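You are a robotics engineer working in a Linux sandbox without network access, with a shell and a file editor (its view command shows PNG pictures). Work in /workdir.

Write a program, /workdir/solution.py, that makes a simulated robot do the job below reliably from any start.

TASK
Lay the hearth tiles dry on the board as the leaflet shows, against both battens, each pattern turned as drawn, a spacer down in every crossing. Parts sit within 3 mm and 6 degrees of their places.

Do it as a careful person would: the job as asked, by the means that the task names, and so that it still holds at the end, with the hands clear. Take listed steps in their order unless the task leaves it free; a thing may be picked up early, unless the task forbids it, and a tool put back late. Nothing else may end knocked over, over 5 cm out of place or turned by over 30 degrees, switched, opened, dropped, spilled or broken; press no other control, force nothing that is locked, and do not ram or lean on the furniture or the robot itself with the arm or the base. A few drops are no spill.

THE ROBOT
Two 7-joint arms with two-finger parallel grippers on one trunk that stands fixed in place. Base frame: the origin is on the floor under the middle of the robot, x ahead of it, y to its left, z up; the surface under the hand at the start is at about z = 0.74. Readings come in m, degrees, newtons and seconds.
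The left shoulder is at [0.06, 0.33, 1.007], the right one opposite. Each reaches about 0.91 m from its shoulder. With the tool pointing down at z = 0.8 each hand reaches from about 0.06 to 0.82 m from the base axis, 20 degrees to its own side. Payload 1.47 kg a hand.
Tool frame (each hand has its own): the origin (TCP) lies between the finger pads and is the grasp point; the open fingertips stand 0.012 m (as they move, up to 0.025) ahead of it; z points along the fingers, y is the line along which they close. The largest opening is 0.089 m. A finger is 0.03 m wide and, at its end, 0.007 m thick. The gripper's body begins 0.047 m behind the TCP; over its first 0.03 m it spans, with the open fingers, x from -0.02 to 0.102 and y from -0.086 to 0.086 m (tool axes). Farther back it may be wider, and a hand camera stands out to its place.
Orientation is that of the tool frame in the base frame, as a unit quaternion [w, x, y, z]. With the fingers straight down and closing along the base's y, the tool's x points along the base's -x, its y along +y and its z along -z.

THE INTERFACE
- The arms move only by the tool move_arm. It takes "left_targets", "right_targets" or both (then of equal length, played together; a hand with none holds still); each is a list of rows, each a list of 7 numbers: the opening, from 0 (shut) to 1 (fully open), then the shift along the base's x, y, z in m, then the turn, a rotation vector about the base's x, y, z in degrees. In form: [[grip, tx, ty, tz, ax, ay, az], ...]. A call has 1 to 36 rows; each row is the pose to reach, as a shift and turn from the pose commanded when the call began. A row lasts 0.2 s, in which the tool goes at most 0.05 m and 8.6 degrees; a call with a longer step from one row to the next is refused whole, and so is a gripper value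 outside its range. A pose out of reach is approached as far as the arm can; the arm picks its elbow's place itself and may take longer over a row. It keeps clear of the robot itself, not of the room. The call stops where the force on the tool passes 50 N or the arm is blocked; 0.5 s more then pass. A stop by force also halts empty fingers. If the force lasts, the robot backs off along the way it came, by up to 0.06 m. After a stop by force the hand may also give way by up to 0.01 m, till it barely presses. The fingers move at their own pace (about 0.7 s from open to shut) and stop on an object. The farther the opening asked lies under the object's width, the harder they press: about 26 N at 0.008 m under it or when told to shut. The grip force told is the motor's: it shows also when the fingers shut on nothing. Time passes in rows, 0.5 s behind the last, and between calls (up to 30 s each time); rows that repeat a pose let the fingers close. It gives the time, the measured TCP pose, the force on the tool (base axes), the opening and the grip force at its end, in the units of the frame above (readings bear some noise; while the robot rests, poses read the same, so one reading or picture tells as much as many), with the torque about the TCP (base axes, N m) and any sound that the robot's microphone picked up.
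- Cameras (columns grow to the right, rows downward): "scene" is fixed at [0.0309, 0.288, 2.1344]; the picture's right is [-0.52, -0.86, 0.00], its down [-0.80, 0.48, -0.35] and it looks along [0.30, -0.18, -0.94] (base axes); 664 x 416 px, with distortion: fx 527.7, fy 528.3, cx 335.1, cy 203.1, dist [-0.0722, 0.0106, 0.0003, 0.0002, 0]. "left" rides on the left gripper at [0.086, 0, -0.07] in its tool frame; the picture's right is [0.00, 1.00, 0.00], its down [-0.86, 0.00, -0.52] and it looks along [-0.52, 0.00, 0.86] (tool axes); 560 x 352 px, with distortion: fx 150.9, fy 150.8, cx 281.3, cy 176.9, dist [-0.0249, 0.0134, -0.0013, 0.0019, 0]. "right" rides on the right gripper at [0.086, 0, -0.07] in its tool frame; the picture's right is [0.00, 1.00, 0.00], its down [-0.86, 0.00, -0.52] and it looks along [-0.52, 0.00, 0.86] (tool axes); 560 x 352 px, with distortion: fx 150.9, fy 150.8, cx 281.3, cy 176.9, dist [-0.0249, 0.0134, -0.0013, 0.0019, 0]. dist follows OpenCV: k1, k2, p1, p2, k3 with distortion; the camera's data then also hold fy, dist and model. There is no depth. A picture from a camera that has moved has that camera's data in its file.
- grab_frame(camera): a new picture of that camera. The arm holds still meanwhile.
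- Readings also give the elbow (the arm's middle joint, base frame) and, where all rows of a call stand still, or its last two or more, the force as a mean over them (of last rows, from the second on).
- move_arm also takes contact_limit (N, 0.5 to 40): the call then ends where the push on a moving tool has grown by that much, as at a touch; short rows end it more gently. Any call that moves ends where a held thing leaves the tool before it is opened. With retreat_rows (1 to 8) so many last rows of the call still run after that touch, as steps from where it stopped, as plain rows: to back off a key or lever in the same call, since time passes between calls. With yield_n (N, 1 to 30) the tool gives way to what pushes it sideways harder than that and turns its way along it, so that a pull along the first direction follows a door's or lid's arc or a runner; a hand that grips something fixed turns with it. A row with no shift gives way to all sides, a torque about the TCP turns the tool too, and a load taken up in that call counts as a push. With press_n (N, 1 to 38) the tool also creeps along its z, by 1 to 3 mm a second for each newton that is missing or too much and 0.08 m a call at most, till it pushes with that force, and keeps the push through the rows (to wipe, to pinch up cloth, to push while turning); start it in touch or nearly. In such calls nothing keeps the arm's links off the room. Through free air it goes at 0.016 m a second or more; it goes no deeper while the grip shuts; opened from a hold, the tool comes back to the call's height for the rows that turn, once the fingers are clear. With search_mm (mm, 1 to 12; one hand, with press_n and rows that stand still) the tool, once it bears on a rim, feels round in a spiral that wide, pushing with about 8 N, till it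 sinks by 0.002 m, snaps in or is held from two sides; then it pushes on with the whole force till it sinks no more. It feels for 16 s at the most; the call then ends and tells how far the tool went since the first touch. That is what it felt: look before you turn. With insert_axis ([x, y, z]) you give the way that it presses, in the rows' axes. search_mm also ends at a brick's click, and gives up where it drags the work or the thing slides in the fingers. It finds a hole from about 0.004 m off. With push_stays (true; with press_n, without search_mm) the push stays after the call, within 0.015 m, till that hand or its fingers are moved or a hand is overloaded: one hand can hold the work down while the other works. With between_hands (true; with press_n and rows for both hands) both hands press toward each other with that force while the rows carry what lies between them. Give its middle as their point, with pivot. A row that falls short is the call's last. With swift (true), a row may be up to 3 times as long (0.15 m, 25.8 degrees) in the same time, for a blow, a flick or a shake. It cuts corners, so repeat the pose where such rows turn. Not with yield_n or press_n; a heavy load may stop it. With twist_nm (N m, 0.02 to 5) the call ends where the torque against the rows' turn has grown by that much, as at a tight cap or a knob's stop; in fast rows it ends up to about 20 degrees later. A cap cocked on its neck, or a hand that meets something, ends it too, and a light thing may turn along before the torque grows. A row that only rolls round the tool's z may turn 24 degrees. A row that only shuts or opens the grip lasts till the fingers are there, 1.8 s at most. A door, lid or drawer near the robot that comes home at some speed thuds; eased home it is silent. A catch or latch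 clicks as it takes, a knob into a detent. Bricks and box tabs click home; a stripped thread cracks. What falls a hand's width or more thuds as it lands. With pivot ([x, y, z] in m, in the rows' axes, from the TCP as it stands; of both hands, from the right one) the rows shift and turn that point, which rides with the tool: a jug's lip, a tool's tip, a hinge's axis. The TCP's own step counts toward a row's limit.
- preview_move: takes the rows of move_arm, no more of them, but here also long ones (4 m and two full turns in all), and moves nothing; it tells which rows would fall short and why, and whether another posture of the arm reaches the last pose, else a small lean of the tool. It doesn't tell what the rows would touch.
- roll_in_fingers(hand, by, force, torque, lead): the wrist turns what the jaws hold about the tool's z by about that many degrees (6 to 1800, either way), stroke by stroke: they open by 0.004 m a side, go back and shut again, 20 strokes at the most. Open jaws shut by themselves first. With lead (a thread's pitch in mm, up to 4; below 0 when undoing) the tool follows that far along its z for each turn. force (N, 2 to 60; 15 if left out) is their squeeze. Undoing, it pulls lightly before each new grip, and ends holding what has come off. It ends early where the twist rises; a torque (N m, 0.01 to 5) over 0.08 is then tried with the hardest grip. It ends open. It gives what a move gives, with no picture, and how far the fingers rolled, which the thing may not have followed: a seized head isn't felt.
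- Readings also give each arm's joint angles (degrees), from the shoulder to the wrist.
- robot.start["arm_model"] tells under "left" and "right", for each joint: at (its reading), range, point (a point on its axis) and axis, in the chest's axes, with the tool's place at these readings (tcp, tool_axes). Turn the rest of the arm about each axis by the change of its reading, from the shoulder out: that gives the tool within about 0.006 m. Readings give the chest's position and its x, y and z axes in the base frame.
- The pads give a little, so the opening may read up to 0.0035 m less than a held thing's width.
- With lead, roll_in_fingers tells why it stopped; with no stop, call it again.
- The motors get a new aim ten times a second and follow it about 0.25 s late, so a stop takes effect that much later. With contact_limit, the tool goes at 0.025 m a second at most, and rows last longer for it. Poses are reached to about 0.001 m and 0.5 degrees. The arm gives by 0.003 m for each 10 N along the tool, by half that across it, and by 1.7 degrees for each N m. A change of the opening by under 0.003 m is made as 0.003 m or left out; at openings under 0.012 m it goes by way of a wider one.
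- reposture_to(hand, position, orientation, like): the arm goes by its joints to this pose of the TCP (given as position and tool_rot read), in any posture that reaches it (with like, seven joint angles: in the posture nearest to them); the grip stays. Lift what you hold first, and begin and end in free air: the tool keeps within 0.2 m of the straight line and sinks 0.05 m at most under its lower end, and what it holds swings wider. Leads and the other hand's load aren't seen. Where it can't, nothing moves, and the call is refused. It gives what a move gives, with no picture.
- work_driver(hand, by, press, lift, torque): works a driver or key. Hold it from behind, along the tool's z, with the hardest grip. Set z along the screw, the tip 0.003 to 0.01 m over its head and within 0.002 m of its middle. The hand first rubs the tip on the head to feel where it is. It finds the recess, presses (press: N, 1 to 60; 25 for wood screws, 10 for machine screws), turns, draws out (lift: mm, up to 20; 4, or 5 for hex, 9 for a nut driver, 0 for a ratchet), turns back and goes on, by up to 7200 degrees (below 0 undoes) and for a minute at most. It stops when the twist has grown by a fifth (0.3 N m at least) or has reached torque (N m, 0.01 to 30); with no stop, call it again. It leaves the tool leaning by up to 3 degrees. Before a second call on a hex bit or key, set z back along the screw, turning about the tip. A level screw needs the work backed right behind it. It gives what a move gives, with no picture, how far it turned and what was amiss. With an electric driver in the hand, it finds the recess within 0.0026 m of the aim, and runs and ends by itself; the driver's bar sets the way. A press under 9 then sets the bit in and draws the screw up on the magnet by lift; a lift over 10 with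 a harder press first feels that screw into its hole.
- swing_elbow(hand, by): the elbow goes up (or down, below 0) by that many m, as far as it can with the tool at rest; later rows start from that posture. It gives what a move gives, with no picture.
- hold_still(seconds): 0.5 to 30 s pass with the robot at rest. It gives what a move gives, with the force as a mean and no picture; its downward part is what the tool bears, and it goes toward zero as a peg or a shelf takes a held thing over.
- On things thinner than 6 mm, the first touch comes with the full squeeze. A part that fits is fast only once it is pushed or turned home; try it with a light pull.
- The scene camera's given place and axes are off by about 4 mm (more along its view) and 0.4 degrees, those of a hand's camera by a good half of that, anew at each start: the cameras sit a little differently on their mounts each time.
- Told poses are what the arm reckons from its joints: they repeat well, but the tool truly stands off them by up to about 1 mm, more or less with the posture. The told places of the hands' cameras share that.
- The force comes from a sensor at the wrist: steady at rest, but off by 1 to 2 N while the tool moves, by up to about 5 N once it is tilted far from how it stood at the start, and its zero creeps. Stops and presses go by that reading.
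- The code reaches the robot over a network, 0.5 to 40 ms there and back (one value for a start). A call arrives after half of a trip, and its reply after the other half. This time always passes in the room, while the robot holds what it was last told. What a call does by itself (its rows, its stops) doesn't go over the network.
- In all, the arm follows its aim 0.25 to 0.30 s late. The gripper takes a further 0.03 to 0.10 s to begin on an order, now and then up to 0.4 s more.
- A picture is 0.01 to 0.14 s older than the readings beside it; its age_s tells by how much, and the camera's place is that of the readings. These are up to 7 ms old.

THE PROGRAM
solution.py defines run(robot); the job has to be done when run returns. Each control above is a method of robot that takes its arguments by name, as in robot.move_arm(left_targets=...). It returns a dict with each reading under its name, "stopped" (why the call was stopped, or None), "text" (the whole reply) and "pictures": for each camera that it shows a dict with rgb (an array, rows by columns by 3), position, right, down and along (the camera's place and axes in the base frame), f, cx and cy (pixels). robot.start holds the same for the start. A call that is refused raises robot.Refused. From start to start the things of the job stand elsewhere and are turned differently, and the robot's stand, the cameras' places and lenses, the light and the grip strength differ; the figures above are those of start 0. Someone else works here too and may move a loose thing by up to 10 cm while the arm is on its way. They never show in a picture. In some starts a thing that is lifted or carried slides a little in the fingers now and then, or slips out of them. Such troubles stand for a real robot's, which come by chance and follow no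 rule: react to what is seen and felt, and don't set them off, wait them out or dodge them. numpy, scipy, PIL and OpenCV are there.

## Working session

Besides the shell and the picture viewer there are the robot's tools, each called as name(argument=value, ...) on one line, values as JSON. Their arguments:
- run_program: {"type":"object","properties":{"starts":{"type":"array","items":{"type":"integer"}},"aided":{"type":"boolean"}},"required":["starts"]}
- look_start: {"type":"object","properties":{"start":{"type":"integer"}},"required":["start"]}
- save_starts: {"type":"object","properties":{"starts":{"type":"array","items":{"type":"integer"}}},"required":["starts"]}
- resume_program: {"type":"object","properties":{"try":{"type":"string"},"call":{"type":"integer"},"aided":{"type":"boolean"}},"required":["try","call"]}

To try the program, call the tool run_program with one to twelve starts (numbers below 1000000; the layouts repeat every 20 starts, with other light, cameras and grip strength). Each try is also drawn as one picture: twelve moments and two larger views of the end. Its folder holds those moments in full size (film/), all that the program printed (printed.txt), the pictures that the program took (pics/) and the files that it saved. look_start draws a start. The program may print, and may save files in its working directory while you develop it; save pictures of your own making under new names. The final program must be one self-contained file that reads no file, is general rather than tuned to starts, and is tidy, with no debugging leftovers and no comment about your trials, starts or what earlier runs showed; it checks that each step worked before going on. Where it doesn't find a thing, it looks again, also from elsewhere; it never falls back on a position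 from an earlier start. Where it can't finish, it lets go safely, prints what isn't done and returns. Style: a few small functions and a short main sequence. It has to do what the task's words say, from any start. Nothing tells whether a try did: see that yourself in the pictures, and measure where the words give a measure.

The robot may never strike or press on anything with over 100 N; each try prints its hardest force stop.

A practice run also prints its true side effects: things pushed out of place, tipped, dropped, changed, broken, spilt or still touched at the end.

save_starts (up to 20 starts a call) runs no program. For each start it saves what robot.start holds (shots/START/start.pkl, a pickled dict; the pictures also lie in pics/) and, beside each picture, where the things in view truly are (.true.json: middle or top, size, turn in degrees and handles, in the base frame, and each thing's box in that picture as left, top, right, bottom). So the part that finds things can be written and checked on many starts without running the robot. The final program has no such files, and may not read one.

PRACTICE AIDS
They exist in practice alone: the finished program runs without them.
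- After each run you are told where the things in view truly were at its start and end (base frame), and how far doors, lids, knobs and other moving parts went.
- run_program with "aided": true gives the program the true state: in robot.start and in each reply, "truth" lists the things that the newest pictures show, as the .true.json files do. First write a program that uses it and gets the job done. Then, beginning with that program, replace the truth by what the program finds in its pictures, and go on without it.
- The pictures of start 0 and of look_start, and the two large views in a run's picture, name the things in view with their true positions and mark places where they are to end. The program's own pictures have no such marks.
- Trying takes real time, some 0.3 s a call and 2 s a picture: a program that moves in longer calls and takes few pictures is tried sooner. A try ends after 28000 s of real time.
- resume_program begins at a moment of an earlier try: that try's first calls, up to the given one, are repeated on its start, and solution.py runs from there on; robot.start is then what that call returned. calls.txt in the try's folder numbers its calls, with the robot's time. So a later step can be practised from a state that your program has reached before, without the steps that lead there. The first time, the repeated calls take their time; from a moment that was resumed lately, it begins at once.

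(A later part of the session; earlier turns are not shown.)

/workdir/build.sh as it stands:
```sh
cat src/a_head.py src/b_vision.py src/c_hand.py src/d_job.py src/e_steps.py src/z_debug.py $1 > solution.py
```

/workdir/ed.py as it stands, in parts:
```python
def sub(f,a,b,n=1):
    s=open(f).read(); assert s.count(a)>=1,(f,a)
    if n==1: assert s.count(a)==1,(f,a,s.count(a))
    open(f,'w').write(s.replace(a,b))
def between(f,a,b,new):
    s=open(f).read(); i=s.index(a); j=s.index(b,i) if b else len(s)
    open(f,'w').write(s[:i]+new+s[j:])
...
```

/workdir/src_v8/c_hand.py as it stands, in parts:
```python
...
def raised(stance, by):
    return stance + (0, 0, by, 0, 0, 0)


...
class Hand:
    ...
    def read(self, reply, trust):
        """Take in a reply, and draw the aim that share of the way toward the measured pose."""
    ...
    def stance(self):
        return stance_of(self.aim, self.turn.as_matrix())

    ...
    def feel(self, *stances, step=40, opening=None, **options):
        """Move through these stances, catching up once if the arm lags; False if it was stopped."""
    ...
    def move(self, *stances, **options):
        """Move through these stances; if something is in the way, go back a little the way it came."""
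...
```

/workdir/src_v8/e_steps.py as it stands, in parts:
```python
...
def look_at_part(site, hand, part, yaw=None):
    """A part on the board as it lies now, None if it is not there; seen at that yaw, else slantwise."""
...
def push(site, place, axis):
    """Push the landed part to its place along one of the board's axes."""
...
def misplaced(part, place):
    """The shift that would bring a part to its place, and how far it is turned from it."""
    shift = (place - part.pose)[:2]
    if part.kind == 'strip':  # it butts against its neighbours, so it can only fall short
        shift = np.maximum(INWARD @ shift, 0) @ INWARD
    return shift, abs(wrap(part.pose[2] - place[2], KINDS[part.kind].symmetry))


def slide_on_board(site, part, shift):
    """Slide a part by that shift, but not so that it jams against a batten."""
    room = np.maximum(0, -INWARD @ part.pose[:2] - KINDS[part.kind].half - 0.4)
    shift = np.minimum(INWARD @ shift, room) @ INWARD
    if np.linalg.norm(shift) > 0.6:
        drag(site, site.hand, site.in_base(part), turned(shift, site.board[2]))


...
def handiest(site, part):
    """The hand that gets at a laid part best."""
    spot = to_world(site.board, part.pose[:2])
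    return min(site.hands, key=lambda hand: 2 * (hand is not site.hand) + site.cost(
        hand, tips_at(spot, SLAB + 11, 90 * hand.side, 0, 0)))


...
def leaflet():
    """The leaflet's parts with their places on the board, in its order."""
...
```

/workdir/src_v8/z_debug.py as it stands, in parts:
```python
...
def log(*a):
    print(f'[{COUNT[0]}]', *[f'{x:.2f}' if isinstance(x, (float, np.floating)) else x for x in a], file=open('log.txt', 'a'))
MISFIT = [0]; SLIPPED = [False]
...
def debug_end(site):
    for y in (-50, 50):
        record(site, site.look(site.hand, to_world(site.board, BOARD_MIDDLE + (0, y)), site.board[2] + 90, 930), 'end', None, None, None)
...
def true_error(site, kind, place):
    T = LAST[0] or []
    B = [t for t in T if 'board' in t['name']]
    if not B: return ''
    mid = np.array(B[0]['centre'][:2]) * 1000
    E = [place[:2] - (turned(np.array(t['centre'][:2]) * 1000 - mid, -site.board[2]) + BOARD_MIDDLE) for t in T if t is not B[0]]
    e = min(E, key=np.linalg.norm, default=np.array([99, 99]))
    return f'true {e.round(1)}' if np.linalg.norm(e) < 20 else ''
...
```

resume_program(try="068_start106", call=413)

```text
start 106: the program ran to its end; ended at 844 s after 25 calls; force stops 0; side effects: none; picture: runs/069_start106/film.png
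truly, at the start (base frame, m): tile layout board middle [0.481, 0.037, 0.75], turned -95.0 degrees; black and red corner tile middle [0.493, 0.328, 0.745], turned 85.0 degrees; plain red tile middle [0.38, 0.293, 0.745], turned -95.0 degrees; plain red tile middle [0.352, -0.249, 0.745], turned -116.0 degrees; black and red corner tile middle [0.318, -0.158, 0.745], turned -154.0 degrees; beige star tile middle [0.597, -0.247, 0.745], turned -179.0 degrees; blue half rosette tile middle [0.538, 0.226, 0.745], turned -86.0 degrees; blue half rosette tile middle [0.43, -0.155, 0.745], turned 5.0 degrees; beige star tile middle [0.356, 0.393, 0.745], turned -5.0 degrees; black and red corner tile middle [0.467, 0.249, 0.745], turned -94.0 degrees; plain red tile middle [0.625, 0.255, 0.745], turned 114.0 degrees; plain red tile middle [0.505, -0.255, 0.745], turned -96.0 degrees; black and red corner tile middle [0.535, -0.172, 0.745], turned 4.0 degrees; green tile spacer middle [0.245, 0.181, 0.753], turned -79.0 degrees; green tile spacer middle [0.291, 0.157, 0.753], turned -6.0 degrees; green tile spacer middle [0.32, 0.071, 0.753], turned -18.0 degrees
truly, at the end (base frame, m): tile layout board middle [0.481, 0.037, 0.75], turned -95.0 degrees; black and red corner tile middle [0.493, 0.328, 0.745], turned 85.0 degrees; plain red tile middle [0.38, 0.293, 0.745], turned -95.0 degrees; plain red tile middle [0.352, -0.249, 0.745], turned -116.0 degrees; black and red corner tile middle [0.318, -0.158, 0.745], turned -154.0 degrees; beige star tile middle [0.485, -0.048, 0.758], turned 175.0 degrees; blue half rosette tile middle [0.493, 0.062, 0.758], turned -95.0 degrees; blue half rosette tile middle [0.485, 0.006, 0.758], turned 84.0 degrees; beige star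 tile middle [0.499, 0.117, 0.758], turned -5.0 degrees; black and red corner tile middle [0.554, 0.112, 0.758], turned -95.0 degrees; plain red tile middle [0.549, 0.057, 0.758], turned 85.0 degrees; plain red tile middle [0.544, 0.004, 0.758], turned -95.0 degrees; black and red corner tile middle [0.539, -0.051, 0.758], turned 175.0 degrees; green tile spacer middle [0.245, 0.181, 0.753], turned -79.0 degrees; green tile spacer middle [0.291, 0.157, 0.753], turned -6.0 degrees; green tile spacer middle [0.524, 0.088, 0.768], turned -5.0 degrees
17] -> [442.5   62.2  850.1  129.95  -0.1   -0.21] [-0.5, -0.6, -0.1] [16.6, 9.3, 18.6, 127.0, -3.9, 44.3, -12.3] None
SEEN [   0.43   -2.57 -360.  ] asking (-1.5, 1.7)
move_arm 5 [ 42.95 -54.61 -36.94   0.06  -0.03   0.  ] -> [485.7    8.   813.3  129.95   0.06  -0.15] [-0.3, 0.0, 0.2] [20.9, 24.7, 17.3, 112.5, -9.9, 44.3, -6.3] None
move_arm 36 [ -0.06  -0.19 -32.11   0.02  -0.04   0.  ] -> [485.6    7.2  787.6  129.95   0.06  -0.15] [-0.1, -0.5, 0.2] [21.5, 27.6, 16.5, 113.0, -11.3, 41.0, -5.3] stopped in row 30 (left hand): the force on the tool changed by as much as was asked; the commanded pose now lies on the row's line, as far along as the tool got
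move_arm 2 [ 0.  0. -2.  0.  0.  0.] -> [485.6    7.1  787.5  129.95   0.16  -0.2 ] [-1.3, 0.8, 4.1] [21.6, 27.7, 16.5, 112.9, -11.3, 41.1, -5.3] None
move_arm 4 [ 2.15  1.61 -0.57 -0.01 -0.03  0.  ] -> [487.4    7.   787.5  129.84   0.01  -0.26] [-2.9, -0.2, 5.7] [21.4, 27.9, 16.5, 112.6, -11.2, 41.2, -5.6] None
move_arm 4 [ 0.  0. 12. -0.  0.  0.] -> [487.9    9.3  796.5  129.95   0.01  -0.26] [-0.3, 0.1, 0.2] [21.1, 26.7, 16.8, 112.6, -10.8, 42.2, -6.0] None
move_arm 5 [-45.22  53.42  52.63   0.11  -0.18   0.03] -> [442.3   62.1  849.5  129.95  -0.1    0.05] [-0.3, -0.1, 0.3] [16.3, 9.3, 19.1, 127.2, -4.5, 44.0, -11.7] None
SEEN [-0.28 -1.43 -1.2 ] asking (1.5, -1.7)
move_arm 5 [ 44.23 -54.04 -36.76   0.01   0.03  -0.  ] -> [486.7    8.4  812.6  129.95   0.05   0.1 ] [-0.2, -0.3, 0.6] [20.6, 24.9, 17.6, 112.5, -10.7, 44.2, -5.7] None
move_arm 36 [ -0.01  -0.12 -31.9   -0.03   0.01   0.  ] -> [486.8    8.4  787.5  129.95   0.05   0.1 ] [0.0, -0.5, 0.6] [21.2, 27.7, 16.8, 113.0, -12.0, 41.0, -4.8] stopped in row 32 (left hand): the force on the tool changed by as much as was asked; the commanded pose now lies on the row's line, as far along as the tool got
move_arm 2 [ 0.  0. -2. -0.  0. -0.] -> [486.9    8.4  787.4  129.95  -0.01   0.26] [-1.2, 0.6, 4.4] [21.2, 27.7, 16.8, 112.9, -12.1, 41.0, -4.8] None
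move_arm 4 [-2.18 -1.58 -0.57 -0.02  0.05  0.  ] -> [486.4    7.4  787.6  129.95  -0.06   0.41] [1.1, 1.7, 5.4] [21.5, 27.7, 16.7, 113.0, -12.3, 40.8, -4.4] None
move_arm 4 [ 0.  0. 12.  0. -0.  0.] -> [484.5    6.4  797.   129.95   0.05   0.1 ] [-0.3, -0.2, 0.1] [21.2, 26.4, 17.2, 113.1, -11.5, 42.1, -4.8] None
move_arm 5 [-42.52  55.18  52.51  -0.13   0.11   0.03] -> [441.9   62.1  849.   129.95  -0.05  -0.1 ] [-0.5, -0.2, 0.6] [15.7, 9.4, 19.6, 127.2, -4.3, 44.1, -11.9] None
SEEN [ 1.08 -3.12 -1.2 ]
```

```bash
cd /workdir && head -c 3500 runs/069_start106/printed.txt | cut -c1-230; sed -n 1,12p runs/068_start106/film/*.txt 2>/dev/null
```

```text
taken
move_arm 2 [ 1.65 -0.44  0.8  -0.05 -0.1   0.31] -> [443.2   61.2  849.9  129.69   0.1   -0.05] [-0.2, -0.3, 0.2] [17.2, 9.5, 18.1, 126.6, -4.2, 44.4, -12.2] None
SEEN [  -1.14    1.51 -360.  ] asking (1.5, -1.7)
move_arm 5 [ 46.25 -53.43 -36.88  -0.01  -0.03  -0.  ] -> [490.     8.3  812.5  129.69   0.1   -0.05] [-0.1, 0.1, 0.1] [21.3, 25.2, 16.7, 111.7, -10.1, 44.6, -6.6] None
move_arm 36 [ -0.07   0.04 -31.87  -0.01  -0.03   0.06] -> [489.7    8.1  787.5  129.69   0.1   -0.05] [-0.2, -0.2, 0.4] [21.8, 28.0, 16.0, 112.2, -11.3, 41.4, -5.8] stopped in row 32 (left hand): the force on the tool changed by 
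move_arm 2 [ 0.  0. -2. -0. -0. -0.] -> [489.7    8.   787.4  129.69   0.1   -0.05] [-1.3, 0.6, 4.1] [21.9, 28.1, 15.9, 112.2, -11.3, 41.3, -5.7] None
move_arm 4 [-2.15 -1.55 -0.57 -0.   -0.   -0.  ] -> [489.7    7.3  787.5  129.95  -0.01   0.26] [0.9, 1.5, 5.4] [22.2, 28.0, 15.7, 112.3, -11.6, 41.1, -5.2] None
move_arm 3 [-2.15 -0.78 -2.   -0.11  0.31 -0.26] -> [489.2    7.   787.5  129.95  -0.06   0.41] [2.3, 2.2, 7.9] [22.3, 27.9, 15.7, 112.5, -11.7, 40.9, -4.9] None
move_arm 4 [ 0.  0. 12.  0.  0. -0.] -> [485.3    5.5  795.   129.84   0.05   0.1 ] [-0.2, -0.1, 0.3] [22.2, 26.8, 16.2, 112.7, -11.1, 42.0, -5.2] None
move_arm 2 [ 2.75  1.16  3.1  -0.01  0.02 -0.08] -> [487.9    7.2  797.8  129.84   0.05   0.1 ] [-0.3, 0.0, 0.2] [21.9, 26.7, 16.2, 112.3, -10.9, 42.5, -5.6] None
move_arm 5 [-45.43  55.04  52.29  -0.1    0.04   0.17] -> [442.5   62.2  850.1  129.95  -0.1   -0.21] [-0.5, -0.6, -0.1] [16.6, 9.3, 18.6, 127.0, -3.9, 44.3, -12.3] None
SEEN [   0.43   -2.57 -360.  ] asking (-1.5, 1.7)
move_arm 5 [ 42.95 -54.61 -36.94   0.06  -0.03   0.  ] -> [485.7    8.   813.3  129.95   0.06  -0.15] [-0.3, 0.0, 0.2] [20.9, 24.7, 17.3, 112.5, -9.9, 44.3, -6.3] None
move_arm 36 [ -0.06  -0.19 -32.11   0.02  -0.04   0.  ] -> [485.6    7.2  787.6  129.95   0.06  -0.15] [-0.1, -0.5, 0.2] [21.5, 27.6, 16.5, 113.0, -11.3, 41.0, -5.3] stopped in row 30 (left hand): the force on the tool changed by 
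move_arm 2 [ 0.  0. -2.  0.  0.  0.] -> [485.6    7.1  787.5  129.95   0.16  -0.2 ] [-1.3, 0.8, 4.1] [21.6, 27.7, 16.5, 112.9, -11.3, 41.1, -5.3] None
move_arm 4 [ 2.15  1.61 -0.57 -0.01 -0.03  0.  ] -> [487.4    7.   787.5  129.84   0.01  -0.26] [-2.9, -0.2, 5.7] [21.4, 27.9, 16.5, 112.6, -11.2, 41.2, -5.6] None
move_arm 4 [ 0.  0. 12. -0.  0.  0.] -> [487.9    9.3  796.5  129.95   0.01  -0.26] [-0.3, 0.1, 0.2] [21.1, 26.7, 16.8, 112.6, -10.8, 42.2, -6.0] None
move_arm 5 [-45.22  53.42  52.63   0.11  -0.18   0.03] -> [442.3   62.1  849.5  129.95  -0.1    0.05] [-0.3, -0.1, 0.3] [16.3, 9.3, 19.1, 127.2, -4.5, 44.0, -11.7] None
SEEN [-0.28 -1.43 -1.2 ] asking (1.5, -1.7)
move_arm 5 [ 44.23 -54.04 -36.76   0.01   0.03  -0.  ] -> [486.7    8.4  812.6  129.95   0.05   0.1 ] [-0.2, -0.3, 0.6] [20.6, 24.9, 17.6, 112.5, -10.7, 44.2, -5.7] None
move_arm 36 [ -0.01  -0.12 -31.9   -0.03   0.01   0.  ] -> [486.8    8.4  787.5  129.95   0.05   0.1 ] [0.0, -0.5, 0.6] [21.2, 27.7, 16.8, 113.0, -12.0, 41.0, -4.8] stopped in row 32 (left hand): the force on the tool changed by a
move_arm 2 [ 0.  0. -2. -0.  0. -0.] -> [486.9    8.4  787.4  129.95  -0.01   0.26] [-1.2, 0.6, 4.4] [
```

```bash
cd /workdir && grep -n "def drag" -A 20 src/e_steps.py | tail -9; grep -n "def true_up" -A 20 src/e_steps.py; cat ed.py
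```

```text
175-    start = raised(hand.stance, -2)
176-    end = start + np.r_[shift * (1 + 0.4 / np.linalg.norm(shift)), 0, 0, 0, 0]
177-    hand.move(start, step=3)
178-    hand.feel(end, end, step=3, contact_limit=12)
179-    hand.move(raised(hand.stance, 12), step=6)
180-    log('  DRAG', hand.name, part.kind, shift, hand.stance[:2] - end[:2])
181-
182-
183-def make_room(site, hand, part):
530:def true_up(site, part):
531-    """Look at a laid part and slide it back if it has shifted; tells whether it lies as it should."""
532-    hand = handiest(site, part)
533-    for leeway in (1.9, 2.2, 2.8):
534-        seen = look_at_part(site, hand, part)
535-        if seen is None:
536-            return False
537-        shift, turn = misplaced(seen, part.pose)
538-        log('  CHECK', part.kind, (part.pose - seen.pose)[:2], turn, MISFIT[0], true_error(site, part.kind, part.pose))
539-        if part.kind == 'spacer':
540-            return np.linalg.norm(shift) < 4
541-        if np.linalg.norm(shift) < leeway:
542-            return turn < 6
543-        slide_on_board(site, seen, shift)
544-    return False
545-
546-
547-# ---------------------------------------------------------------- the job
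548-
549-def leaflet():
550-    """The leaflet's parts with their places on the board, in its order."""
def sub(f,a,b,n=1):
    s=open(f).read(); assert s.count(a)>=1,(f,a)
    if n==1: assert s.count(a)==1,(f,a,s.count(a))
    open(f,'w').write(s.replace(a,b))
def between(f,a,b,new):
    s=open(f).read(); i=s.index(a); j=s.index(b,i) if b else len(s)
    open(f,'w').write(s[:i]+new+s[j:])
A,B,C,D,E='src/a_head.py','src/b_vision.py','src/c_hand.py','src/d_job.py','src/e_steps.py'
```

```bash
cd /workdir && PYTHONPATH=. python - <<'EOF'
from ed import *
sub(E,"""    hand.feel(end, end, step=3, contact_limit=12)
    hand.move(raised(hand.stance, 12), step=6)
""","""    # The hand trails its aim until it lifts, so both go in one call, or catching up would overshoot.
    if not hand.feel(end, end, raised(end, 14), step=3, contact_limit=12):
        hand.move(raised(hand.stance, 12), step=6)
""")
between(E,"def true_up(site, part):","# ---------------------------------------------------------------- the job",'''def close_up(site, strip):
    """Push a laid strip up to the tiles again if it shows any gap."""
    site.landed = look_at_part(site, handiest(site, strip), strip)
    try:
        if site.landed and misplaced(site.landed, strip.pose)[0][1] > 0:
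            log('  CLOSE UP', misplaced(site.landed, strip.pose))
            push(site, strip.pose, 1)
    finally:
        site.landed = None


def true_up(site, part):
    """Look at a laid part, and slide it back if two views show it shifted; tells whether it lies as it should."""
    if part.kind == 'strip':
        close_up(site, part)
    hand = handiest(site, part)
    for leeway, again in ((1.9, False), (1.9, True), (2.2, False), (2.2, True), (2.8, False)):
        seen = look_at_part(site, hand, part, hand.stance[3] + 90 if again else None)
        if seen is None:
            return False
        shift, turn = misplaced(seen, part.pose)
        log('  CHECK', part.kind, (part.pose - seen.pose)[:2], turn, MISFIT[0], true_error(site, part.kind, part.pose))
        if part.kind == 'spacer':
            return np.linalg.norm(shift) < 4
        if np.linalg.norm(shift) < leeway:
            return turn < 6
        if again:
            slide_on_board(site, seen, shift)
    return False


''')
EOF
sh build.sh src/x_res3.py
```

```text
(no output)
```

resume_program(try="068_start106", call=413)

```text
start 106: the program ran to its end; ended at 841 s after 20 calls; force stops 0; side effects: none; picture: runs/070_start106/film.png
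truly, at the start (base frame, m): tile layout board middle [0.481, 0.037, 0.75], turned -95.0 degrees; black and red corner tile middle [0.493, 0.328, 0.745], turned 85.0 degrees; plain red tile middle [0.38, 0.293, 0.745], turned -95.0 degrees; plain red tile middle [0.352, -0.249, 0.745], turned -116.0 degrees; black and red corner tile middle [0.318, -0.158, 0.745], turned -154.0 degrees; beige star tile middle [0.597, -0.247, 0.745], turned -179.0 degrees; blue half rosette tile middle [0.538, 0.226, 0.745], turned -86.0 degrees; blue half rosette tile middle [0.43, -0.155, 0.745], turned 5.0 degrees; beige star tile middle [0.356, 0.393, 0.745], turned -5.0 degrees; black and red corner tile middle [0.467, 0.249, 0.745], turned -94.0 degrees; plain red tile middle [0.625, 0.255, 0.745], turned 114.0 degrees; plain red tile middle [0.505, -0.255, 0.745], turned -96.0 degrees; black and red corner tile middle [0.535, -0.172, 0.745], turned 4.0 degrees; green tile spacer middle [0.245, 0.181, 0.753], turned -79.0 degrees; green tile spacer middle [0.291, 0.157, 0.753], turned -6.0 degrees; green tile spacer middle [0.32, 0.071, 0.753], turned -18.0 degrees
truly, at the end (base frame, m): tile layout board middle [0.481, 0.037, 0.75], turned -95.0 degrees; black and red corner tile middle [0.493, 0.328, 0.745], turned 85.0 degrees; plain red tile middle [0.38, 0.293, 0.745], turned -95.0 degrees; plain red tile middle [0.352, -0.249, 0.745], turned -116.0 degrees; black and red corner tile middle [0.318, -0.158, 0.745], turned -154.0 degrees; beige star tile middle [0.485, -0.048, 0.758], turned 175.0 degrees; blue half rosette tile middle [0.493, 0.062, 0.758], turned -95.0 degrees; blue half rosette tile middle [0.488, 0.008, 0.758], turned 84.0 degrees; beige star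 tile middle [0.499, 0.117, 0.758], turned -5.0 degrees; black and red corner tile middle [0.554, 0.112, 0.758], turned -95.0 degrees; plain red tile middle [0.549, 0.057, 0.758], turned 85.0 degrees; plain red tile middle [0.544, 0.004, 0.758], turned -95.0 degrees; black and red corner tile middle [0.539, -0.051, 0.758], turned 175.0 degrees; green tile spacer middle [0.245, 0.181, 0.753], turned -79.0 degrees; green tile spacer middle [0.291, 0.157, 0.753], turned -6.0 degrees; green tile spacer middle [0.524, 0.088, 0.768], turned -5.0 degrees
0.05] [-1.5, 1.2, 4.2] [21.9, 27.9, 16.0, 112.4, -11.3, 41.3, -5.7] None
move_arm 10 [-2.15 -1.55 13.43  0.   -0.   -0.  ] -> [487.     6.9  799.3  130.1   -0.01   0.26] [-0.3, -0.2, -0.1] [22.0, 26.4, 16.2, 112.6, -10.9, 42.4, -5.2] None
move_arm 5 [-44.29  55.1   50.79  -0.08  -0.01   0.14] -> [442.1   62.4  849.3  130.1   -0.01   0.26] [-0.3, 0.1, 0.5] [17.0, 9.3, 18.3, 127.1, -4.5, 44.1, -11.5] None
SEEN [  -0.98   -0.29 -360.  ] asking (-1.5, 1.7)
move_arm 5 [ 45.52 -53.47 -36.7   -0.05   0.06  -0.  ] -> [488.3    9.1  812.6  130.2   -0.15  -0.06] [-0.1, -0.3, 0.3] [20.9, 24.8, 17.1, 112.4, -10.1, 44.0, -6.1] None
move_arm 36 [ -0.09  -0.14 -31.9    0.04   0.02  -0.06] -> [488.4    8.8  787.7  130.2   -0.15  -0.06] [0.0, -0.1, 0.6] [21.5, 27.7, 16.3, 112.9, -11.4, 40.8, -5.2] stopped in row 31 (left hand): the force on the tool changed by as much as was asked; the commanded pose now lies on the row's line, as far along as the tool got
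move_arm 2 [ 0.  0. -2.  0. -0.  0.] -> [488.4    8.8  787.6  130.2   -0.1    0.05] [-1.3, 1.0, 4.1] [21.5, 27.7, 16.3, 112.8, -11.4, 40.9, -5.2] None
move_arm 10 [ 2.15  1.58 13.43 -0.03  0.01 -0.  ] -> [490.6   10.3  799.5  130.2   -0.26  -0.01] [0.0, -0.1, 0.4] [21.0, 26.5, 16.6, 112.5, -10.8, 42.4, -5.9] None
move_arm 5 [-48.01  51.66  50.66   0.17   0.09  -0.22] -> [442.    62.8  849.4  129.69   0.1    0.21] [-0.7, 0.2, 0.1] [16.3, 9.3, 19.0, 127.1, -4.6, 44.2, -11.9] None
SEEN [  -1.08    0.91 -360.  ] asking (1.5, -1.7)
move_arm 5 [ 46.75 -53.5  -36.73  -0.06   0.03   0.  ] -> [489.     8.2  812.5  129.69   0.1    0.21] [-0.6, -0.2, 0.5] [20.7, 25.2, 17.5, 111.9, -10.8, 44.5, -6.0] None
move_arm 36 [  0.04   0.16 -31.87  -0.06   0.03   0.06] -> [489.4    8.4  787.3  129.69   0.1    0.21] [-0.4, -0.2, 0.6] [21.2, 28.0, 16.7, 112.4, -12.1, 41.3, -5.1] stopped in row 31 (left hand): the force on the tool changed by as much as was asked; the commanded pose now lies on the row's line, as far along as the tool got
move_arm 2 [ 0.  0. -2. -0.  0. -0.] -> [489.5    8.2  787.3  129.69   0.1    0.21] [-1.6, 1.0, 4.2] [21.2, 28.1, 16.7, 112.3, -12.1, 41.3, -5.1] None
move_arm 10 [-2.18 -1.52 13.4   0.   -0.   -0.  ] -> [486.5    7.1  799.   129.69   0.1    0.21] [-0.3, 0.1, 0.3] [21.1, 26.5, 17.2, 112.6, -11.5, 42.6, -5.3] None
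move_arm 5 [-44.52  55.25  51.09  -0.21   0.1    0.31] -> [442.7   62.6  849.6  130.1    0.01  -0.26] [-0.4, -0.1, 0.2] [15.6, 9.3, 19.6, 127.1, -4.2, 44.2, -11.9] None
SEEN [  -0.38   -0.23 -360.  ]
```

```bash
cd /workdir && grep SEEN runs/070_start106/printed.txt
```

```text
SEEN [-1.68  0.86 -1.2 ] asking (1.5, -1.7)
SEEN [  -0.98   -0.29 -360.  ] asking (-1.5, 1.7)
SEEN [  -1.08    0.91 -360.  ] asking (1.5, -1.7)
SEEN [  -0.38   -0.23 -360.  ]
```

```bash
cd /workdir && PYTHONPATH=. python - <<'EOF'
from ed import *
sub(E,"shift * (1 + 0.4 / np.linalg.norm(shift))","shift * (1 + 0.8 / np.linalg.norm(shift))")
EOF
cat > src/x_shove.py <<'EOF'

_check_all = check_all
def check_all(site):
    _check_all(site)
    for shoves in ([(13, (0, -4)), (7, (4, 0))], [(11, (0, -3.5)), (19, (3, -3))], [(3, (3.5, 0)), (14, (2.5, -2.5))]):
        parts = [p for k, q in leaflet() for p in site.laid if (p.pose == q).all()]
        for i, shift in shoves:
            seen = look_at_part(site, handiest(site, parts[i]), parts[i])
            log('SHOVE', parts[i].kind, parts[i].pose, shift)
            slide_on_board(site, seen, np.array(shift, float))
        _check_all(site)
        debug_end(site)
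EOF
sh build.sh src/x_shove.py; grep -n "debug_end" src/e_steps.py
```

```text
643:    debug_end(site)
```

run_program(starts=[106,97,101,104], aided=true)

```text
start 106: the program ran to its end; ended at 1651 s after 910 calls; force stops 0; side effects: none; picture: runs/071_start106/film.png
truly, at the start (base frame, m): tile layout board middle [0.481, 0.037, 0.75], turned -95.0 degrees; black and red corner tile middle [0.493, 0.328, 0.745], turned 85.0 degrees; plain red tile middle [0.38, 0.293, 0.745], turned -95.0 degrees; plain red tile middle [0.352, -0.249, 0.745], turned -116.0 degrees; black and red corner tile middle [0.318, -0.158, 0.745], turned -154.0 degrees; beige star tile middle [0.597, -0.247, 0.745], turned -179.0 degrees; blue half rosette tile middle [0.538, 0.226, 0.745], turned -86.0 degrees; blue half rosette tile middle [0.43, -0.155, 0.745], turned 5.0 degrees; beige star tile middle [0.356, 0.393, 0.745], turned -5.0 degrees; black and red corner tile middle [0.467, 0.249, 0.745], turned -94.0 degrees; plain red tile middle [0.625, 0.255, 0.745], turned 114.0 degrees; plain red tile middle [0.505, -0.255, 0.745], turned -96.0 degrees; black and red corner tile middle [0.535, -0.172, 0.745], turned 4.0 degrees; green tile spacer middle [0.245, 0.181, 0.753], turned -79.0 degrees; green tile spacer middle [0.291, 0.157, 0.753], turned -6.0 degrees; green tile spacer middle [0.32, 0.071, 0.753], turned -18.0 degrees
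truly, at the end (base frame, m): tile layout board middle [0.481, 0.037, 0.75], turned -95.0 degrees; black and red corner tile middle [0.442, 0.123, 0.758], turned -5.0 degrees; plain red tile middle [0.439, 0.067, 0.758], turned -95.0 degrees; plain red tile middle [0.434, 0.012, 0.758], turned -95.0 degrees; black and red corner tile middle [0.428, -0.042, 0.758], turned 85.0 degrees; beige star tile middle [0.484, -0.047, 0.758], turned 175.0 degrees; blue half rosette tile middle [0.494, 0.063, 0.758], turned -95.0 degrees; blue half rosette tile middle [0.489, 0.008, 0.758], turned 85.0 degrees; beige star tile middle [0.499, 0.117, 0.758], turned -5.0 degrees; black and red corner tile middle [0.554, 0.113, 0.758], turned -95.0 degrees; plain red tile middle [0.549, 0.058, 0.758], turned 85.0 degrees; plain red tile middle [0.544, 0.003, 0.758], turned -95.0 degrees; black and red corner tile middle [0.539, -0.053, 0.758], turned 175.0 degrees; green tile spacer middle [0.459, -0.017, 0.768], turned -95.0 degrees; green tile spacer middle [0.469, 0.093, 0.768], turned -5.0 degrees; green tile spacer middle [0.524, 0.088, 0.768], turned -5.0 degrees

start 97: the program ran to its end; ended at 1860 s after 997 calls; force stops 0; side effects: none; picture: runs/071_start97/film.png
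truly, at the start (base frame, m): tile layout board middle [0.602, -0.008, 0.75], turned -94.0 degrees; black and red corner tile middle [0.624, 0.326, 0.745], turned 179.0 degrees; plain red tile middle [0.49, 0.195, 0.745], turned -140.0 degrees; plain red tile middle [0.474, -0.306, 0.745], turned 132.0 degrees; black and red corner tile middle [0.463, -0.209, 0.745], turned -2.0 degrees; beige star tile middle [0.811, -0.296, 0.745], turned -53.0 degrees; blue half rosette tile middle [0.687, 0.194, 0.745], turned 12.0 degrees; blue half rosette tile middle [0.573, -0.209, 0.745], turned 13.0 degrees; beige star tile middle [0.497, 0.286, 0.745], turned -79.0 degrees; black and red corner tile middle [0.577, 0.22, 0.745], turned -90.0 degrees; plain red tile middle [0.747, 0.348, 0.745], turned -93.0 degrees; plain red tile middle [0.701, -0.289, 0.745], turned -90.0 degrees; black and red corner tile middle [0.677, -0.212, 0.745], turned -15.0 degrees; green tile spacer middle [0.399, 0.187, 0.753], turned -44.0 degrees; green tile spacer middle [0.432, 0.088, 0.753], turned -111.0 degrees; green tile spacer middle [0.438, 0.038, 0.753], turned 73.0 degrees
truly, at the end (base frame, m): tile layout board middle [0.602, -0.008, 0.75], turned -94.0 degrees; black and red corner tile middle [0.549, -0.09, 0.758], turned 85.0 degrees; plain red tile middle [0.67, 0.013, 0.758], turned 175.0 degrees; plain red tile middle [0.56, 0.022, 0.758], turned 175.0 degrees; black and red corner tile middle [0.562, 0.077, 0.758], turned -4.0 degrees; beige star tile middle [0.607, -0.093, 0.758], turned -4.0 degrees; blue half rosette tile middle [0.614, 0.017, 0.758], turned -95.0 degrees; blue half rosette tile middle [0.61, -0.037, 0.758], turned 86.0 degrees; beige star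 tile middle [0.619, 0.072, 0.758], turned -95.0 degrees; black and red corner tile middle [0.674, 0.068, 0.758], turned -95.0 degrees; plain red tile middle [0.555, -0.033, 0.758], turned -94.0 degrees; plain red tile middle [0.665, -0.041, 0.758], turned -94.0 degrees; black and red corner tile middle [0.661, -0.097, 0.758], turned 175.0 degrees; green tile spacer middle [0.58, -0.062, 0.768], turned -94.0 degrees; green tile spacer middle [0.589, 0.047, 0.768], turned -95.0 degrees; green tile spacer middle [0.644, 0.043, 0.768], turned 85.0 degrees

start 101: the program ran to its end; ended at 1703 s after 914 calls; force stops 0; side effects: none; picture: runs/071_start101/film.png
truly, at the start (base frame, m): tile layout board middle [0.525, -0.019, 0.75], turned -91.0 degrees; black and red corner tile middle [0.491, 0.275, 0.745], turned -88.0 degrees; plain red tile middle [0.406, 0.194, 0.745], turned -5.0 degrees; plain red tile middle [0.42, -0.285, 0.745], turned -89.0 degrees; black and red corner tile middle [0.343, -0.221, 0.745], turned 59.0 degrees; beige star tile middle [0.636, -0.304, 0.745], turned -47.0 degrees; blue half rosette tile middle [0.723, 0.154, 0.745], turned 57.0 degrees; blue half rosette tile middle [0.463, -0.215, 0.745], turned -1.0 degrees; beige star tile middle [0.326, 0.215, 0.745], turned -72.0 degrees; black and red corner tile middle [0.558, 0.169, 0.745], turned -69.0 degrees; plain red tile middle [0.708, 0.236, 0.745], turned 180.0 degrees; plain red tile middle [0.552, -0.272, 0.745], turned 88.0 degrees; black and red corner tile middle [0.575, -0.197, 0.745], turned -5.0 degrees; green tile spacer middle [0.317, 0.071, 0.753], turned 22.0 degrees; green tile spacer middle [0.325, 0.119, 0.753], turned -160.0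 degrees; green tile spacer middle [0.371, 0.061, 0.753], turned -100.0 degrees
truly, at the end (base frame, m): tile layout board middle [0.525, -0.019, 0.75], turned -91.0 degrees; black and red corner tile middle [0.482, 0.065, 0.758], turned -1.0 degrees; plain red tile middle [0.592, 0.006, 0.758], turned -2.0 degrees; plain red tile middle [0.481, 0.01, 0.758], turned -92.0 degrees; black and red corner tile middle [0.479, -0.101, 0.758], turned 88.0 degrees; beige star tile middle [0.534, -0.102, 0.758], turned -2.0 degrees; blue half rosette tile middle [0.535, -0.047, 0.758], turned 89.0 degrees; blue half rosette tile middle [0.536, 0.008, 0.758], turned -92.0 degrees; beige star tile middle [0.538, 0.063, 0.758], turned -92.0 degrees; black and red corner tile middle [0.593, 0.062, 0.758], turned -92.0 degrees; plain red tile middle [0.48, -0.046, 0.758], turned 179.0 degrees; plain red tile middle [0.59, -0.048, 0.758], turned 88.0 degrees; black and red corner tile middle [0.588, -0.105, 0.758], turned 178.0 degrees; green tile spacer middle [0.507, -0.074, 0.768], turned -1.0 degrees; green tile spacer middle [0.51, 0.036, 0.768], turned 178.0 degrees; green tile spacer middle [0.565, 0.035, 0.768], turned -92.0 degrees

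start 104: the program ran to its end; ended at 1672 s after 894 calls; force stops 0; side effects: none; picture: runs/071_start104/film.png
truly, at the start (base frame, m): tile layout board middle [0.585, -0.06, 0.75], turned -86.0 degrees; black and red corner tile middle [0.551, 0.265, 0.745], turned -23.0 degrees; plain red tile middle [0.465, 0.173, 0.745], turned -4.0 degrees; plain red tile middle [0.483, -0.334, 0.745], turned -113.0 degrees; black and red corner tile middle [0.467, -0.246, 0.745], turned -2.0 degrees; beige star tile middle [0.794, -0.383, 0.745], turned 20.0 degrees; blue half rosette tile middle [0.65, 0.155, 0.745], turned -115.0 degrees; blue half rosette tile middle [0.573, -0.293, 0.745], turned -5.0 degrees; beige star tile middle [0.453, 0.286, 0.745], turned 179.0 degrees; black and red corner tile middle [0.545, 0.157, 0.745], turned -82.0 degrees; plain red tile middle [0.661, 0.317, 0.745], turned -70.0 degrees; plain red tile middle [0.684, -0.356, 0.745], turned 144.0 degrees; black and red corner tile middle [0.685, -0.259, 0.745], turned -6.0 degrees; green tile spacer middle [0.427, 0.099, 0.753], turned -80.0 degrees; green tile spacer middle [0.355, 0.03, 0.753], turned 42.0 degrees; green tile spacer middle [0.35, -0.024, 0.753], turned -93.0 degrees
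truly, at the end (base frame, m): tile layout board middle [0.585, -0.06, 0.75], turned -86.0 degrees; black and red corner tile middle [0.534, 0.019, 0.758], turned 4.0 degrees; plain red tile middle [0.539, -0.036, 0.758], turned 4.0 degrees; plain red tile middle [0.653, -0.083, 0.758], turned -86.0 degrees; black and red corner tile middle [0.656, -0.14, 0.758], turned -176.0 degrees; beige star tile middle [0.601, -0.142, 0.758], turned 94.0 degrees; blue half rosette tile middle [0.594, -0.032, 0.758], turned -86.0 degrees; blue half rosette tile middle [0.597, -0.087, 0.758], turned 94.0 degrees; beige star tile middle [0.59, 0.023, 0.758], turned -176.0 degrees; black and red corner tile middle [0.645, 0.027, 0.758], turned -86.0 degrees; plain red tile middle [0.543, -0.091, 0.758], turned -86.0 degrees; plain red tile middle [0.649, -0.028, 0.758], turned -176.0 degrees; black and red corner tile middle [0.546, -0.148, 0.758], turned 94.0 degrees; green tile spacer middle [0.619, -0.003, 0.768], turned -86.0 degrees; green tile spacer middle [0.565, -0.007, 0.768], turned 4.0 degrees; green tile spacer middle [0.568, -0.062, 0.768], turned -86.0 degrees
```

```bash
cd /workdir; for s in 106 97 101 104; do echo "== $s"; cat runs/071_start$s/printed.txt; python - <<EOF
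import re,numpy as np
L=open('runs/071_start$s/log.txt').read().split('\n'); on=False
for l in L:
    if 'CHECK' in l:
        on=True
        m=re.search(r'CHECK (\w+) \[\s*(\S+)\s+(\S+?)\s*\]',l); e=np.array([float(m[2]),float(m[3])])
        t=re.search(r'true \[\s*(\S+)\s+(\S+?)\s*\]',l); tt=np.hypot(float(t[1]),float(t[2])) if t else 0
        if m[1]=='strip' or (m[1]!='spacer' and (np.linalg.norm(e)>1.8 or tt>2.2)): print(l[:80])
    elif on and ('board' not in l) or 'TROUBLE' in l: print(l[:80])
EOF
done
```

```text
== 106
[203] TROUBLE the star part is not in the grip
[688]   CHECK strip [-0.82 -2.86] 0.20 1.00 
[692]   CHECK strip [-0.29 -2.84] 0.23 1.00 
[694] SHOVE red [ 136.4 -136.4    0. ] (0, -4)
[698]   DRAG left red [-3.99  0.34] [0.14 0.12]
[700] SHOVE star [191.6 -81.2   0. ] (4, 0)
[704]   DRAG left star [-0.34 -3.99] [-0.18  0.05]
[720]   CHECK star [-4.95 -0.83] 0.00 0.17 true [-5.8  0. ]
[722]   CHECK star [-4.95 -0.83] 0.00 0.15 true [-5.8 -0. ]
[726]   DRAG left star [-0.4  5. ] [-0.04 -0.06]
[740]   CHECK red [0.33 0.83] 0.00 0.54 true [-0.8  2.2]
[752]   CHECK strip [-0.51 -2.79] 0.14 1.00 
[756]   CHECK strip [ 0.56 -1.08] 0.21 1.00 
[762] SHOVE corner [  26.  -136.4   90. ] (0, -3.5)
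[766]   DRAG left corner [-3.49  0.31] [-0.22  0.34]
[768] SHOVE strip [ 162.  -171.6    0. ] (3, -3)
[772]   DRAG left strip [-3.25 -2.73] [-0.04 -0.02]
[800]   CHECK red [-0.27  0.78] 0.00 0.50 true [-0.8  2.2]
[812]   CHECK strip [-1.4  -1.05] 0.88 1.00 
[814]   CLOSE UP (array([-3.7 ,  2.06]), np.float64(0.4605542575574759))
[823]   CHECK strip [-3.92 -1.65] 0.02 1.00 
[826]   CHECK strip [-4.2  -1.01] 0.01 1.00 
[830]   DRAG left strip [0.36 4.19] [-0.16  0.06]
[832]   CHECK strip [-0.87 -0.67] 0.18 1.00 
[838] SHOVE corner [191.6 -26.  -90. ] (3.5, 0)
[842]   DRAG left corner [-0.3  -3.49] [0.17 0.09]
[844] SHOVE corner [ 191.6 -136.4  180. ] (2.5, -2.5)
[848]   DRAG left corner [-2.71 -2.27] [-0.02  0.09]
[878]   CHECK corner [-2.01  0.03] 0.00 0.29 true [-2.6  1.4]
[880]   CHECK corner [-2.01  0.03] 0.00 0.27 true [-2.7  1.3]
[884]   DRAG left corner [0.2 2. ] [-0.02 -0.12]
[896]   CHECK strip [-0.42 -0.95] 0.88 1.00 
[900]   CHECK strip [ 0.35 -1.73] 0.06 1.00 

== 97
[177] TROUBLE the corner part is not in the grip
[713]   CHECK strip [-0.08 -2.18] 0.63 1.00 
[717]   CHECK strip [ 1.28 -0.76] 0.13 1.00 
[719] SHOVE red [ 136.4 -136.4    0. ] (0, -4)
[723]   DRAG right red [-3.99  0.32] [-0.   -0.02]
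[725] SHOVE star [191.6 -81.2   0. ] (4, 0)
[729]   DRAG right star [-0.32 -3.99] [ 0.02 -0.27]
[753]   CHECK star [-3.85  0.49] 0.00 0.16 true [-4.9  0.7]
[756]   CHECK star [-4.5   1.04] 0.00 0.14 true [-4.9  0.6]
[760]   DRAG right star [1.4 4.4] [ 0.08 -0.02]
[779]   CHECK red [0.19 2.62] 1.20 0.55 true [-0.5  3.4]
[781]   CHECK red [0.79 2.67] 1.20 0.51 true [-0.5  3.4]
[785]   DRAG right red [ 2.6 -1. ] [ 0.08 -0.06]
[799]   CHECK strip [-0.02 -2.  ] 0.58 1.00 
[801]   CLOSE UP (array([0.  , 0.64]), np.float64(0.3885201976871713))
[809]   CHECK strip [ 0.07 -0.78] 0.26 1.00 
[815] SHOVE corner [  26.  -136.4   90. ] (0, -3.5)
[819]   DRAG right corner [-3.49  0.28] [-0.3   0.05]
[821] SHOVE strip [ 162.  -171.6    0. ] (3, -3)
[825]   DRAG right strip [-3.23 -2.75] [-0.14  0.02]
[877]   CHECK strip [-0.44  0.02] 0.63 1.00 
[879]   CLOSE UP (array([-2.3,  1.5]), np.float64(0.6265292846609896))
[887]   CHECK strip [-2.14 -0.73] 0.18 1.00 
[890]   CHECK strip [-2.87 -1.06] 0.24 1.00 
[894]   DRAG right strip [0.22 2.86] [-0.21 -0.05]
[896]   CHECK strip [ 0.09 -1.49] 0.00 1.00 
[903] SHOVE corner [191.6 -26.  -90. ] (3.5, 0)
[907]   DRAG right corner [-0.28 -3.49] [-0.08 -0.21]
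[909] SHOVE corner [ 191.6 -136.4  180. ] (2.5, -2.5)
[913]   DRAG right corner [-2.69 -2.29] [ 0.06 -0.12]
[925]   CHECK corner [-2.01  0.04] 0.00 0.23 true [-2.4 -0.1]
[927]   CHECK corner [-2.01  0.04] 0.00 0.22 true [-2.4 -0. ]
[931]   DRAG right corner [0.16 2.  ] [-0.19 -0.15]
[963]   CHECK corner [-1.51  1.28] 0.00 0.29 true [-2.3  2. ]
[966]   CHECK corner [-1.46  0.69] 0.00 0.24 true [-2.3  2.1]
[975]   CLOSE UP (array([-0.64,  0.09]), np.float64(0.6793721141100946))
[983]   CHECK strip [-0.19 -0.21] 0.32 1.00 
[987]   CHECK strip [-0.33 -0.6 ] 0.66 1.00 

== 101
[650]   CHECK strip [ 0.19 -1.3 ] 0.24 1.00 
[654]   CHECK strip [ 1.18 -1.36] 0.44 1.00 
[656] SHOVE red [ 136.4 -136.4    0. ] (0, -4)
[660]   DRAG right red [-4.    0.11] [-0.06 -0.04]
[662] SHOVE star [191.6 -81.2   0. ] (4, 0)
[666]   DRAG right star [-0.11 -4.  ] [-0.23  0.12]
[682]   CHECK star [-3.82  0.7 ] 0.00 0.18 true [-4.2  0.5]
[684]   CHECK star [-4.42  0.68] 0.00 0.15 true [-4.2  0.4]
[688]   DRAG right star [0.8 4.4] [-0.25  0.  ]
[702]   CHECK red [-0.27  2.59] 0.00 0.53 true [0.1 2.9]
[705]   CHECK red [0.33 2.61] 1.20 0.45 true [0.1 2.9]
[709]   DRAG right red [ 2.6 -0.4] [-0.12  0.13]
[724]   CHECK strip [ 0.1  -0.89] 0.18 1.00 
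[726]   CLOSE UP (array([0.  , 0.36]), np.float64(0.6375999188323362))
[734]   CHECK strip [ 1.01 -1.32] 0.16 1.00 
[740] SHOVE corner [  26.  -136.4   90. ] (0, -3.5)
[744]   DRAG right corner [-3.5   0.09] [-0.18  0.09]
[746] SHOVE strip [ 162.  -171.6    0. ] (3, -3)
[750]   DRAG right strip [-3.08 -2.92] [0.11 0.29]
[774]   CHECK corner [0.35 2.01] 0.00 0.34 true [0.8 1.9]
[790]   CLOSE UP (array([0.  , 0.34]), np.float64(0.37985382113106425))
[798]   CHECK strip [-0.23 -0.56] 0.08 1.00 
[800]   CLOSE UP (array([-2.19,  0.79]), np.float64(0.2996949240159097))
[808]   CHECK strip [-1.97 -1.29] 0.26 1.00 
[811]   CHECK strip [-1.51 -1.25] 0.11 1.00 
[818] SHOVE corner [191.6 -26.  -90. ] (3.5, 0)
[822]   DRAG right corner [-0.1 -3.5] [-0.14 -0.24]
[824] SHOVE corner [ 191.6 -136.4  180. ] (2.5, -2.5)
[828]   DRAG right corner [-2.57 -2.43] [-0.26 -0.01]
[836]   CHECK corner [-4.4   0.07] 0.00 0.24 true [-3.5  0.4]
[839]   CHECK corner [-3.79 -0.5 ] 0.00 0.23 true [-3.7  0.7]
[843]   DRAG right corner [-0.4  3.8] [-0.18 -0.21]
[868]   CHECK corner [-0.85  1.98] 1.20 0.27 true [-0.7  2.3]
[871]   CHECK corner [-1.44  1.36] 1.20 0.24 true [-0.7  2.4]
[875]   DRAG right corner [1.4 1.4] [-0.02 -0.08]
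[890]   CHECK strip [-0.72 -0.82] 0.11 1.00 
[895]   CHECK strip [-2.31 -0.34] 1.13 1.00 
[897]   CHECK strip [-2.01 -0.3 ] 1.16 1.00 
[901]   DRAG right strip [0.05 2.01] [-0.11 -0.24]
[903]   CHECK strip [ 0.93 -0.99] 0.75 1.00 

== 104
[202] TROUBLE the fingers met something beside the star part
[658]   CHECK strip [-0.26 -3.21] 0.51 1.00 
[662]   CHECK strip [-0.31 -1.8 ] 0.03 1.00 
[664] SHOVE red [ 136.4 -136.4    0. ] (0, -4)
[668]   DRAG right red [-3.99 -0.29] [ 0.06 -0.13]
[670] SHOVE star [191.6 -81.2   0. ] (4, 0)
[674]   DRAG right star [ 0.3  -3.99] [-0.08 -0.12]
[690]   CHECK star [-3.82 -0.12] 0.00 0.16 true [-3.4  0.2]
[692]   CHECK star [-3.86 -0.72] 0.00 0.15 true [-3.4  0.2]
[696]   DRAG right star [-1.   3.8] [-0.06 -0.23]
[708]   CHECK red [ 0.88 -1.67] 0.00 0.60 true [ 0.5 -0.3]
[710]   CHECK red [0.55 1.97] 1.20 0.52 true [-0.2  2.8]
[713]   CHECK red [-0.05  2.01] 1.20 0.44 true [-0.2  2.8]
[717]   DRAG right red [2.  0.2] [-0.06 -0.11]
[732]   CHECK strip [-0.64 -2.58] 0.37 1.00 
[734]   CLOSE UP (array([-0.1,  0.2]), np.float64(0.34710664478421904))
[742]   CHECK strip [-0.31 -1.68] 0.25 1.00 
[748] SHOVE corner [  26.  -136.4   90. ] (0, -3.5)
[752]   DRAG right corner [-3.49 -0.26] [0.06 0.03]
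[754] SHOVE strip [ 162.  -171.6    0. ] (3, -3)
[758]   DRAG right strip [-2.77 -3.21] [-0.15  0.07]
[798]   CHECK strip [-0.33 -2.14] 0.20 1.00 
[800]   CLOSE UP (array([-3.52,  1.42]), np.float64(0.3334585389742415))
[808]   CHECK strip [-3.35 -2.  ] 0.13 1.00 
[810]   CHECK strip [-2.95 -1.94] 0.09 1.00 
[814]   DRAG right strip [-0.22  2.94] [-0.04 -0.04]
[816]   CHECK strip [-0.18 -1.95] 0.05 1.00 
[822] SHOVE corner [191.6 -26.  -90. ] (3.5, 0)
[826]   DRAG right corner [ 0.26 -3.49] [0.2  0.12]
[828] SHOVE corner [ 191.6 -136.4  180. ] (2.5, -2.5)
[832]   DRAG right corner [-2.31 -2.68] [-0.14  0.12]
[840]   CHECK corner [-3.22 -0.16] 0.00 0.23 true [-3.5  0.2]
[842]   CHECK corner [-3.22 -0.16] 0.00 0.22 true [-3.6  0.3]
[846]   DRAG right corner [-0.4  3.2] [-0.06 -0.03]
[880]   CHECK strip [-0.8  -1.56] 0.43 1.00 
[884]   CHECK strip [ 0.31 -0.94] 0.98 1.00 
[893]   UNFOLD right [-132.3, 62.3, 134.6, 143.2, -39.0, 90.1, -97.5]
```

```bash
cd /workdir && cat > t55.py <<'EOF'
import glob,re,numpy as np,sys
np.set_printoptions(precision=2,suppress=True,linewidth=200)
kinds='corner red red corner star blue blue star corner red red corner'.split()
A=[];Lz=[]
for f in sorted(glob.glob('runs/0[3-7]*/log.txt')):
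    L=open(f).read().split('SHOVE')[0].split('\n'); rows=[]
    for l in L:
        m=re.search(r'CHECK (\w+) \[\s*(\S+)\s+(\S+?)\s*\].*true \[\s*(\S+)\s+(\S+?)\s*\]',l)
        if m and m[1] in kinds: rows.append((m[1],[float(x) for x in m.groups()[1:]]))
    if [r[0] for r in rows[:12]]==kinds and len(rows)==12: A.append([r[1] for r in rows]); Lz.append(f[5:17])
A=np.array(A); print(len(A),Lz)
for name,v in (('measured',A[...,:2]),('true',A[...,2:]),('meas-true',A[...,:2]-A[...,2:])):
    print(name); print(' x',v[...,0].mean(0),'\n  sd',v[...,0].std(0)); print(' y',v[...,1].mean(0),'\n  sd',v[...,1].std(0))
EOF
python t55.py
```

```text
4 ['071_start101', '071_start104', '071_start106', '071_start97/']
measured
 x [ 0.09 -0.07  0.39 -0.04 -0.05  0.37  0.26  0.09 -0.34  0.13  0.28  0.41] 
  sd [0.32 0.25 0.41 0.5  0.26 0.44 0.21 0.49 0.23 0.22 0.2  0.05]
 y [-0.09  0.03  0.38 -0.26 -0.4   0.05  0.05  0.18 -0.87 -0.71 -0.55 -0.69] 
  sd [0.28 0.27 0.25 0.26 0.6  0.79 0.67 0.46 0.65 0.91 0.66 0.31]
true
 x [-0.05  0.    0.32  0.38  0.02  0.07  0.4   0.2  -0.12  0.25  0.03  0.33] 
  sd [0.89 0.32 0.66 0.19 0.54 0.58 0.25 0.64 0.33 0.63 0.41 0.31]
 y [ 0.03 -0.12  0.23  0.07 -0.13  0.33  0.42  0.28 -0.42 -0.05  0.12 -0.25] 
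  sd [0.24 0.15 0.18 0.19 0.19 0.37 0.26 0.54 0.59 0.23 0.62 0.25]
meas-true
 x [ 0.14 -0.07  0.07 -0.41 -0.08  0.3  -0.14 -0.11 -0.21 -0.12  0.26  0.09] 
  sd [0.74 0.23 0.51 0.4  0.52 0.31 0.23 0.28 0.41 0.43 0.32 0.33]
 y [-0.11  0.15  0.16 -0.34 -0.27 -0.27 -0.38 -0.09 -0.44 -0.66 -0.68 -0.44] 
  sd [0.09 0.27 0.3  0.43 0.55 0.45 0.65 0.53 0.66 0.76 0.27 0.39]
```

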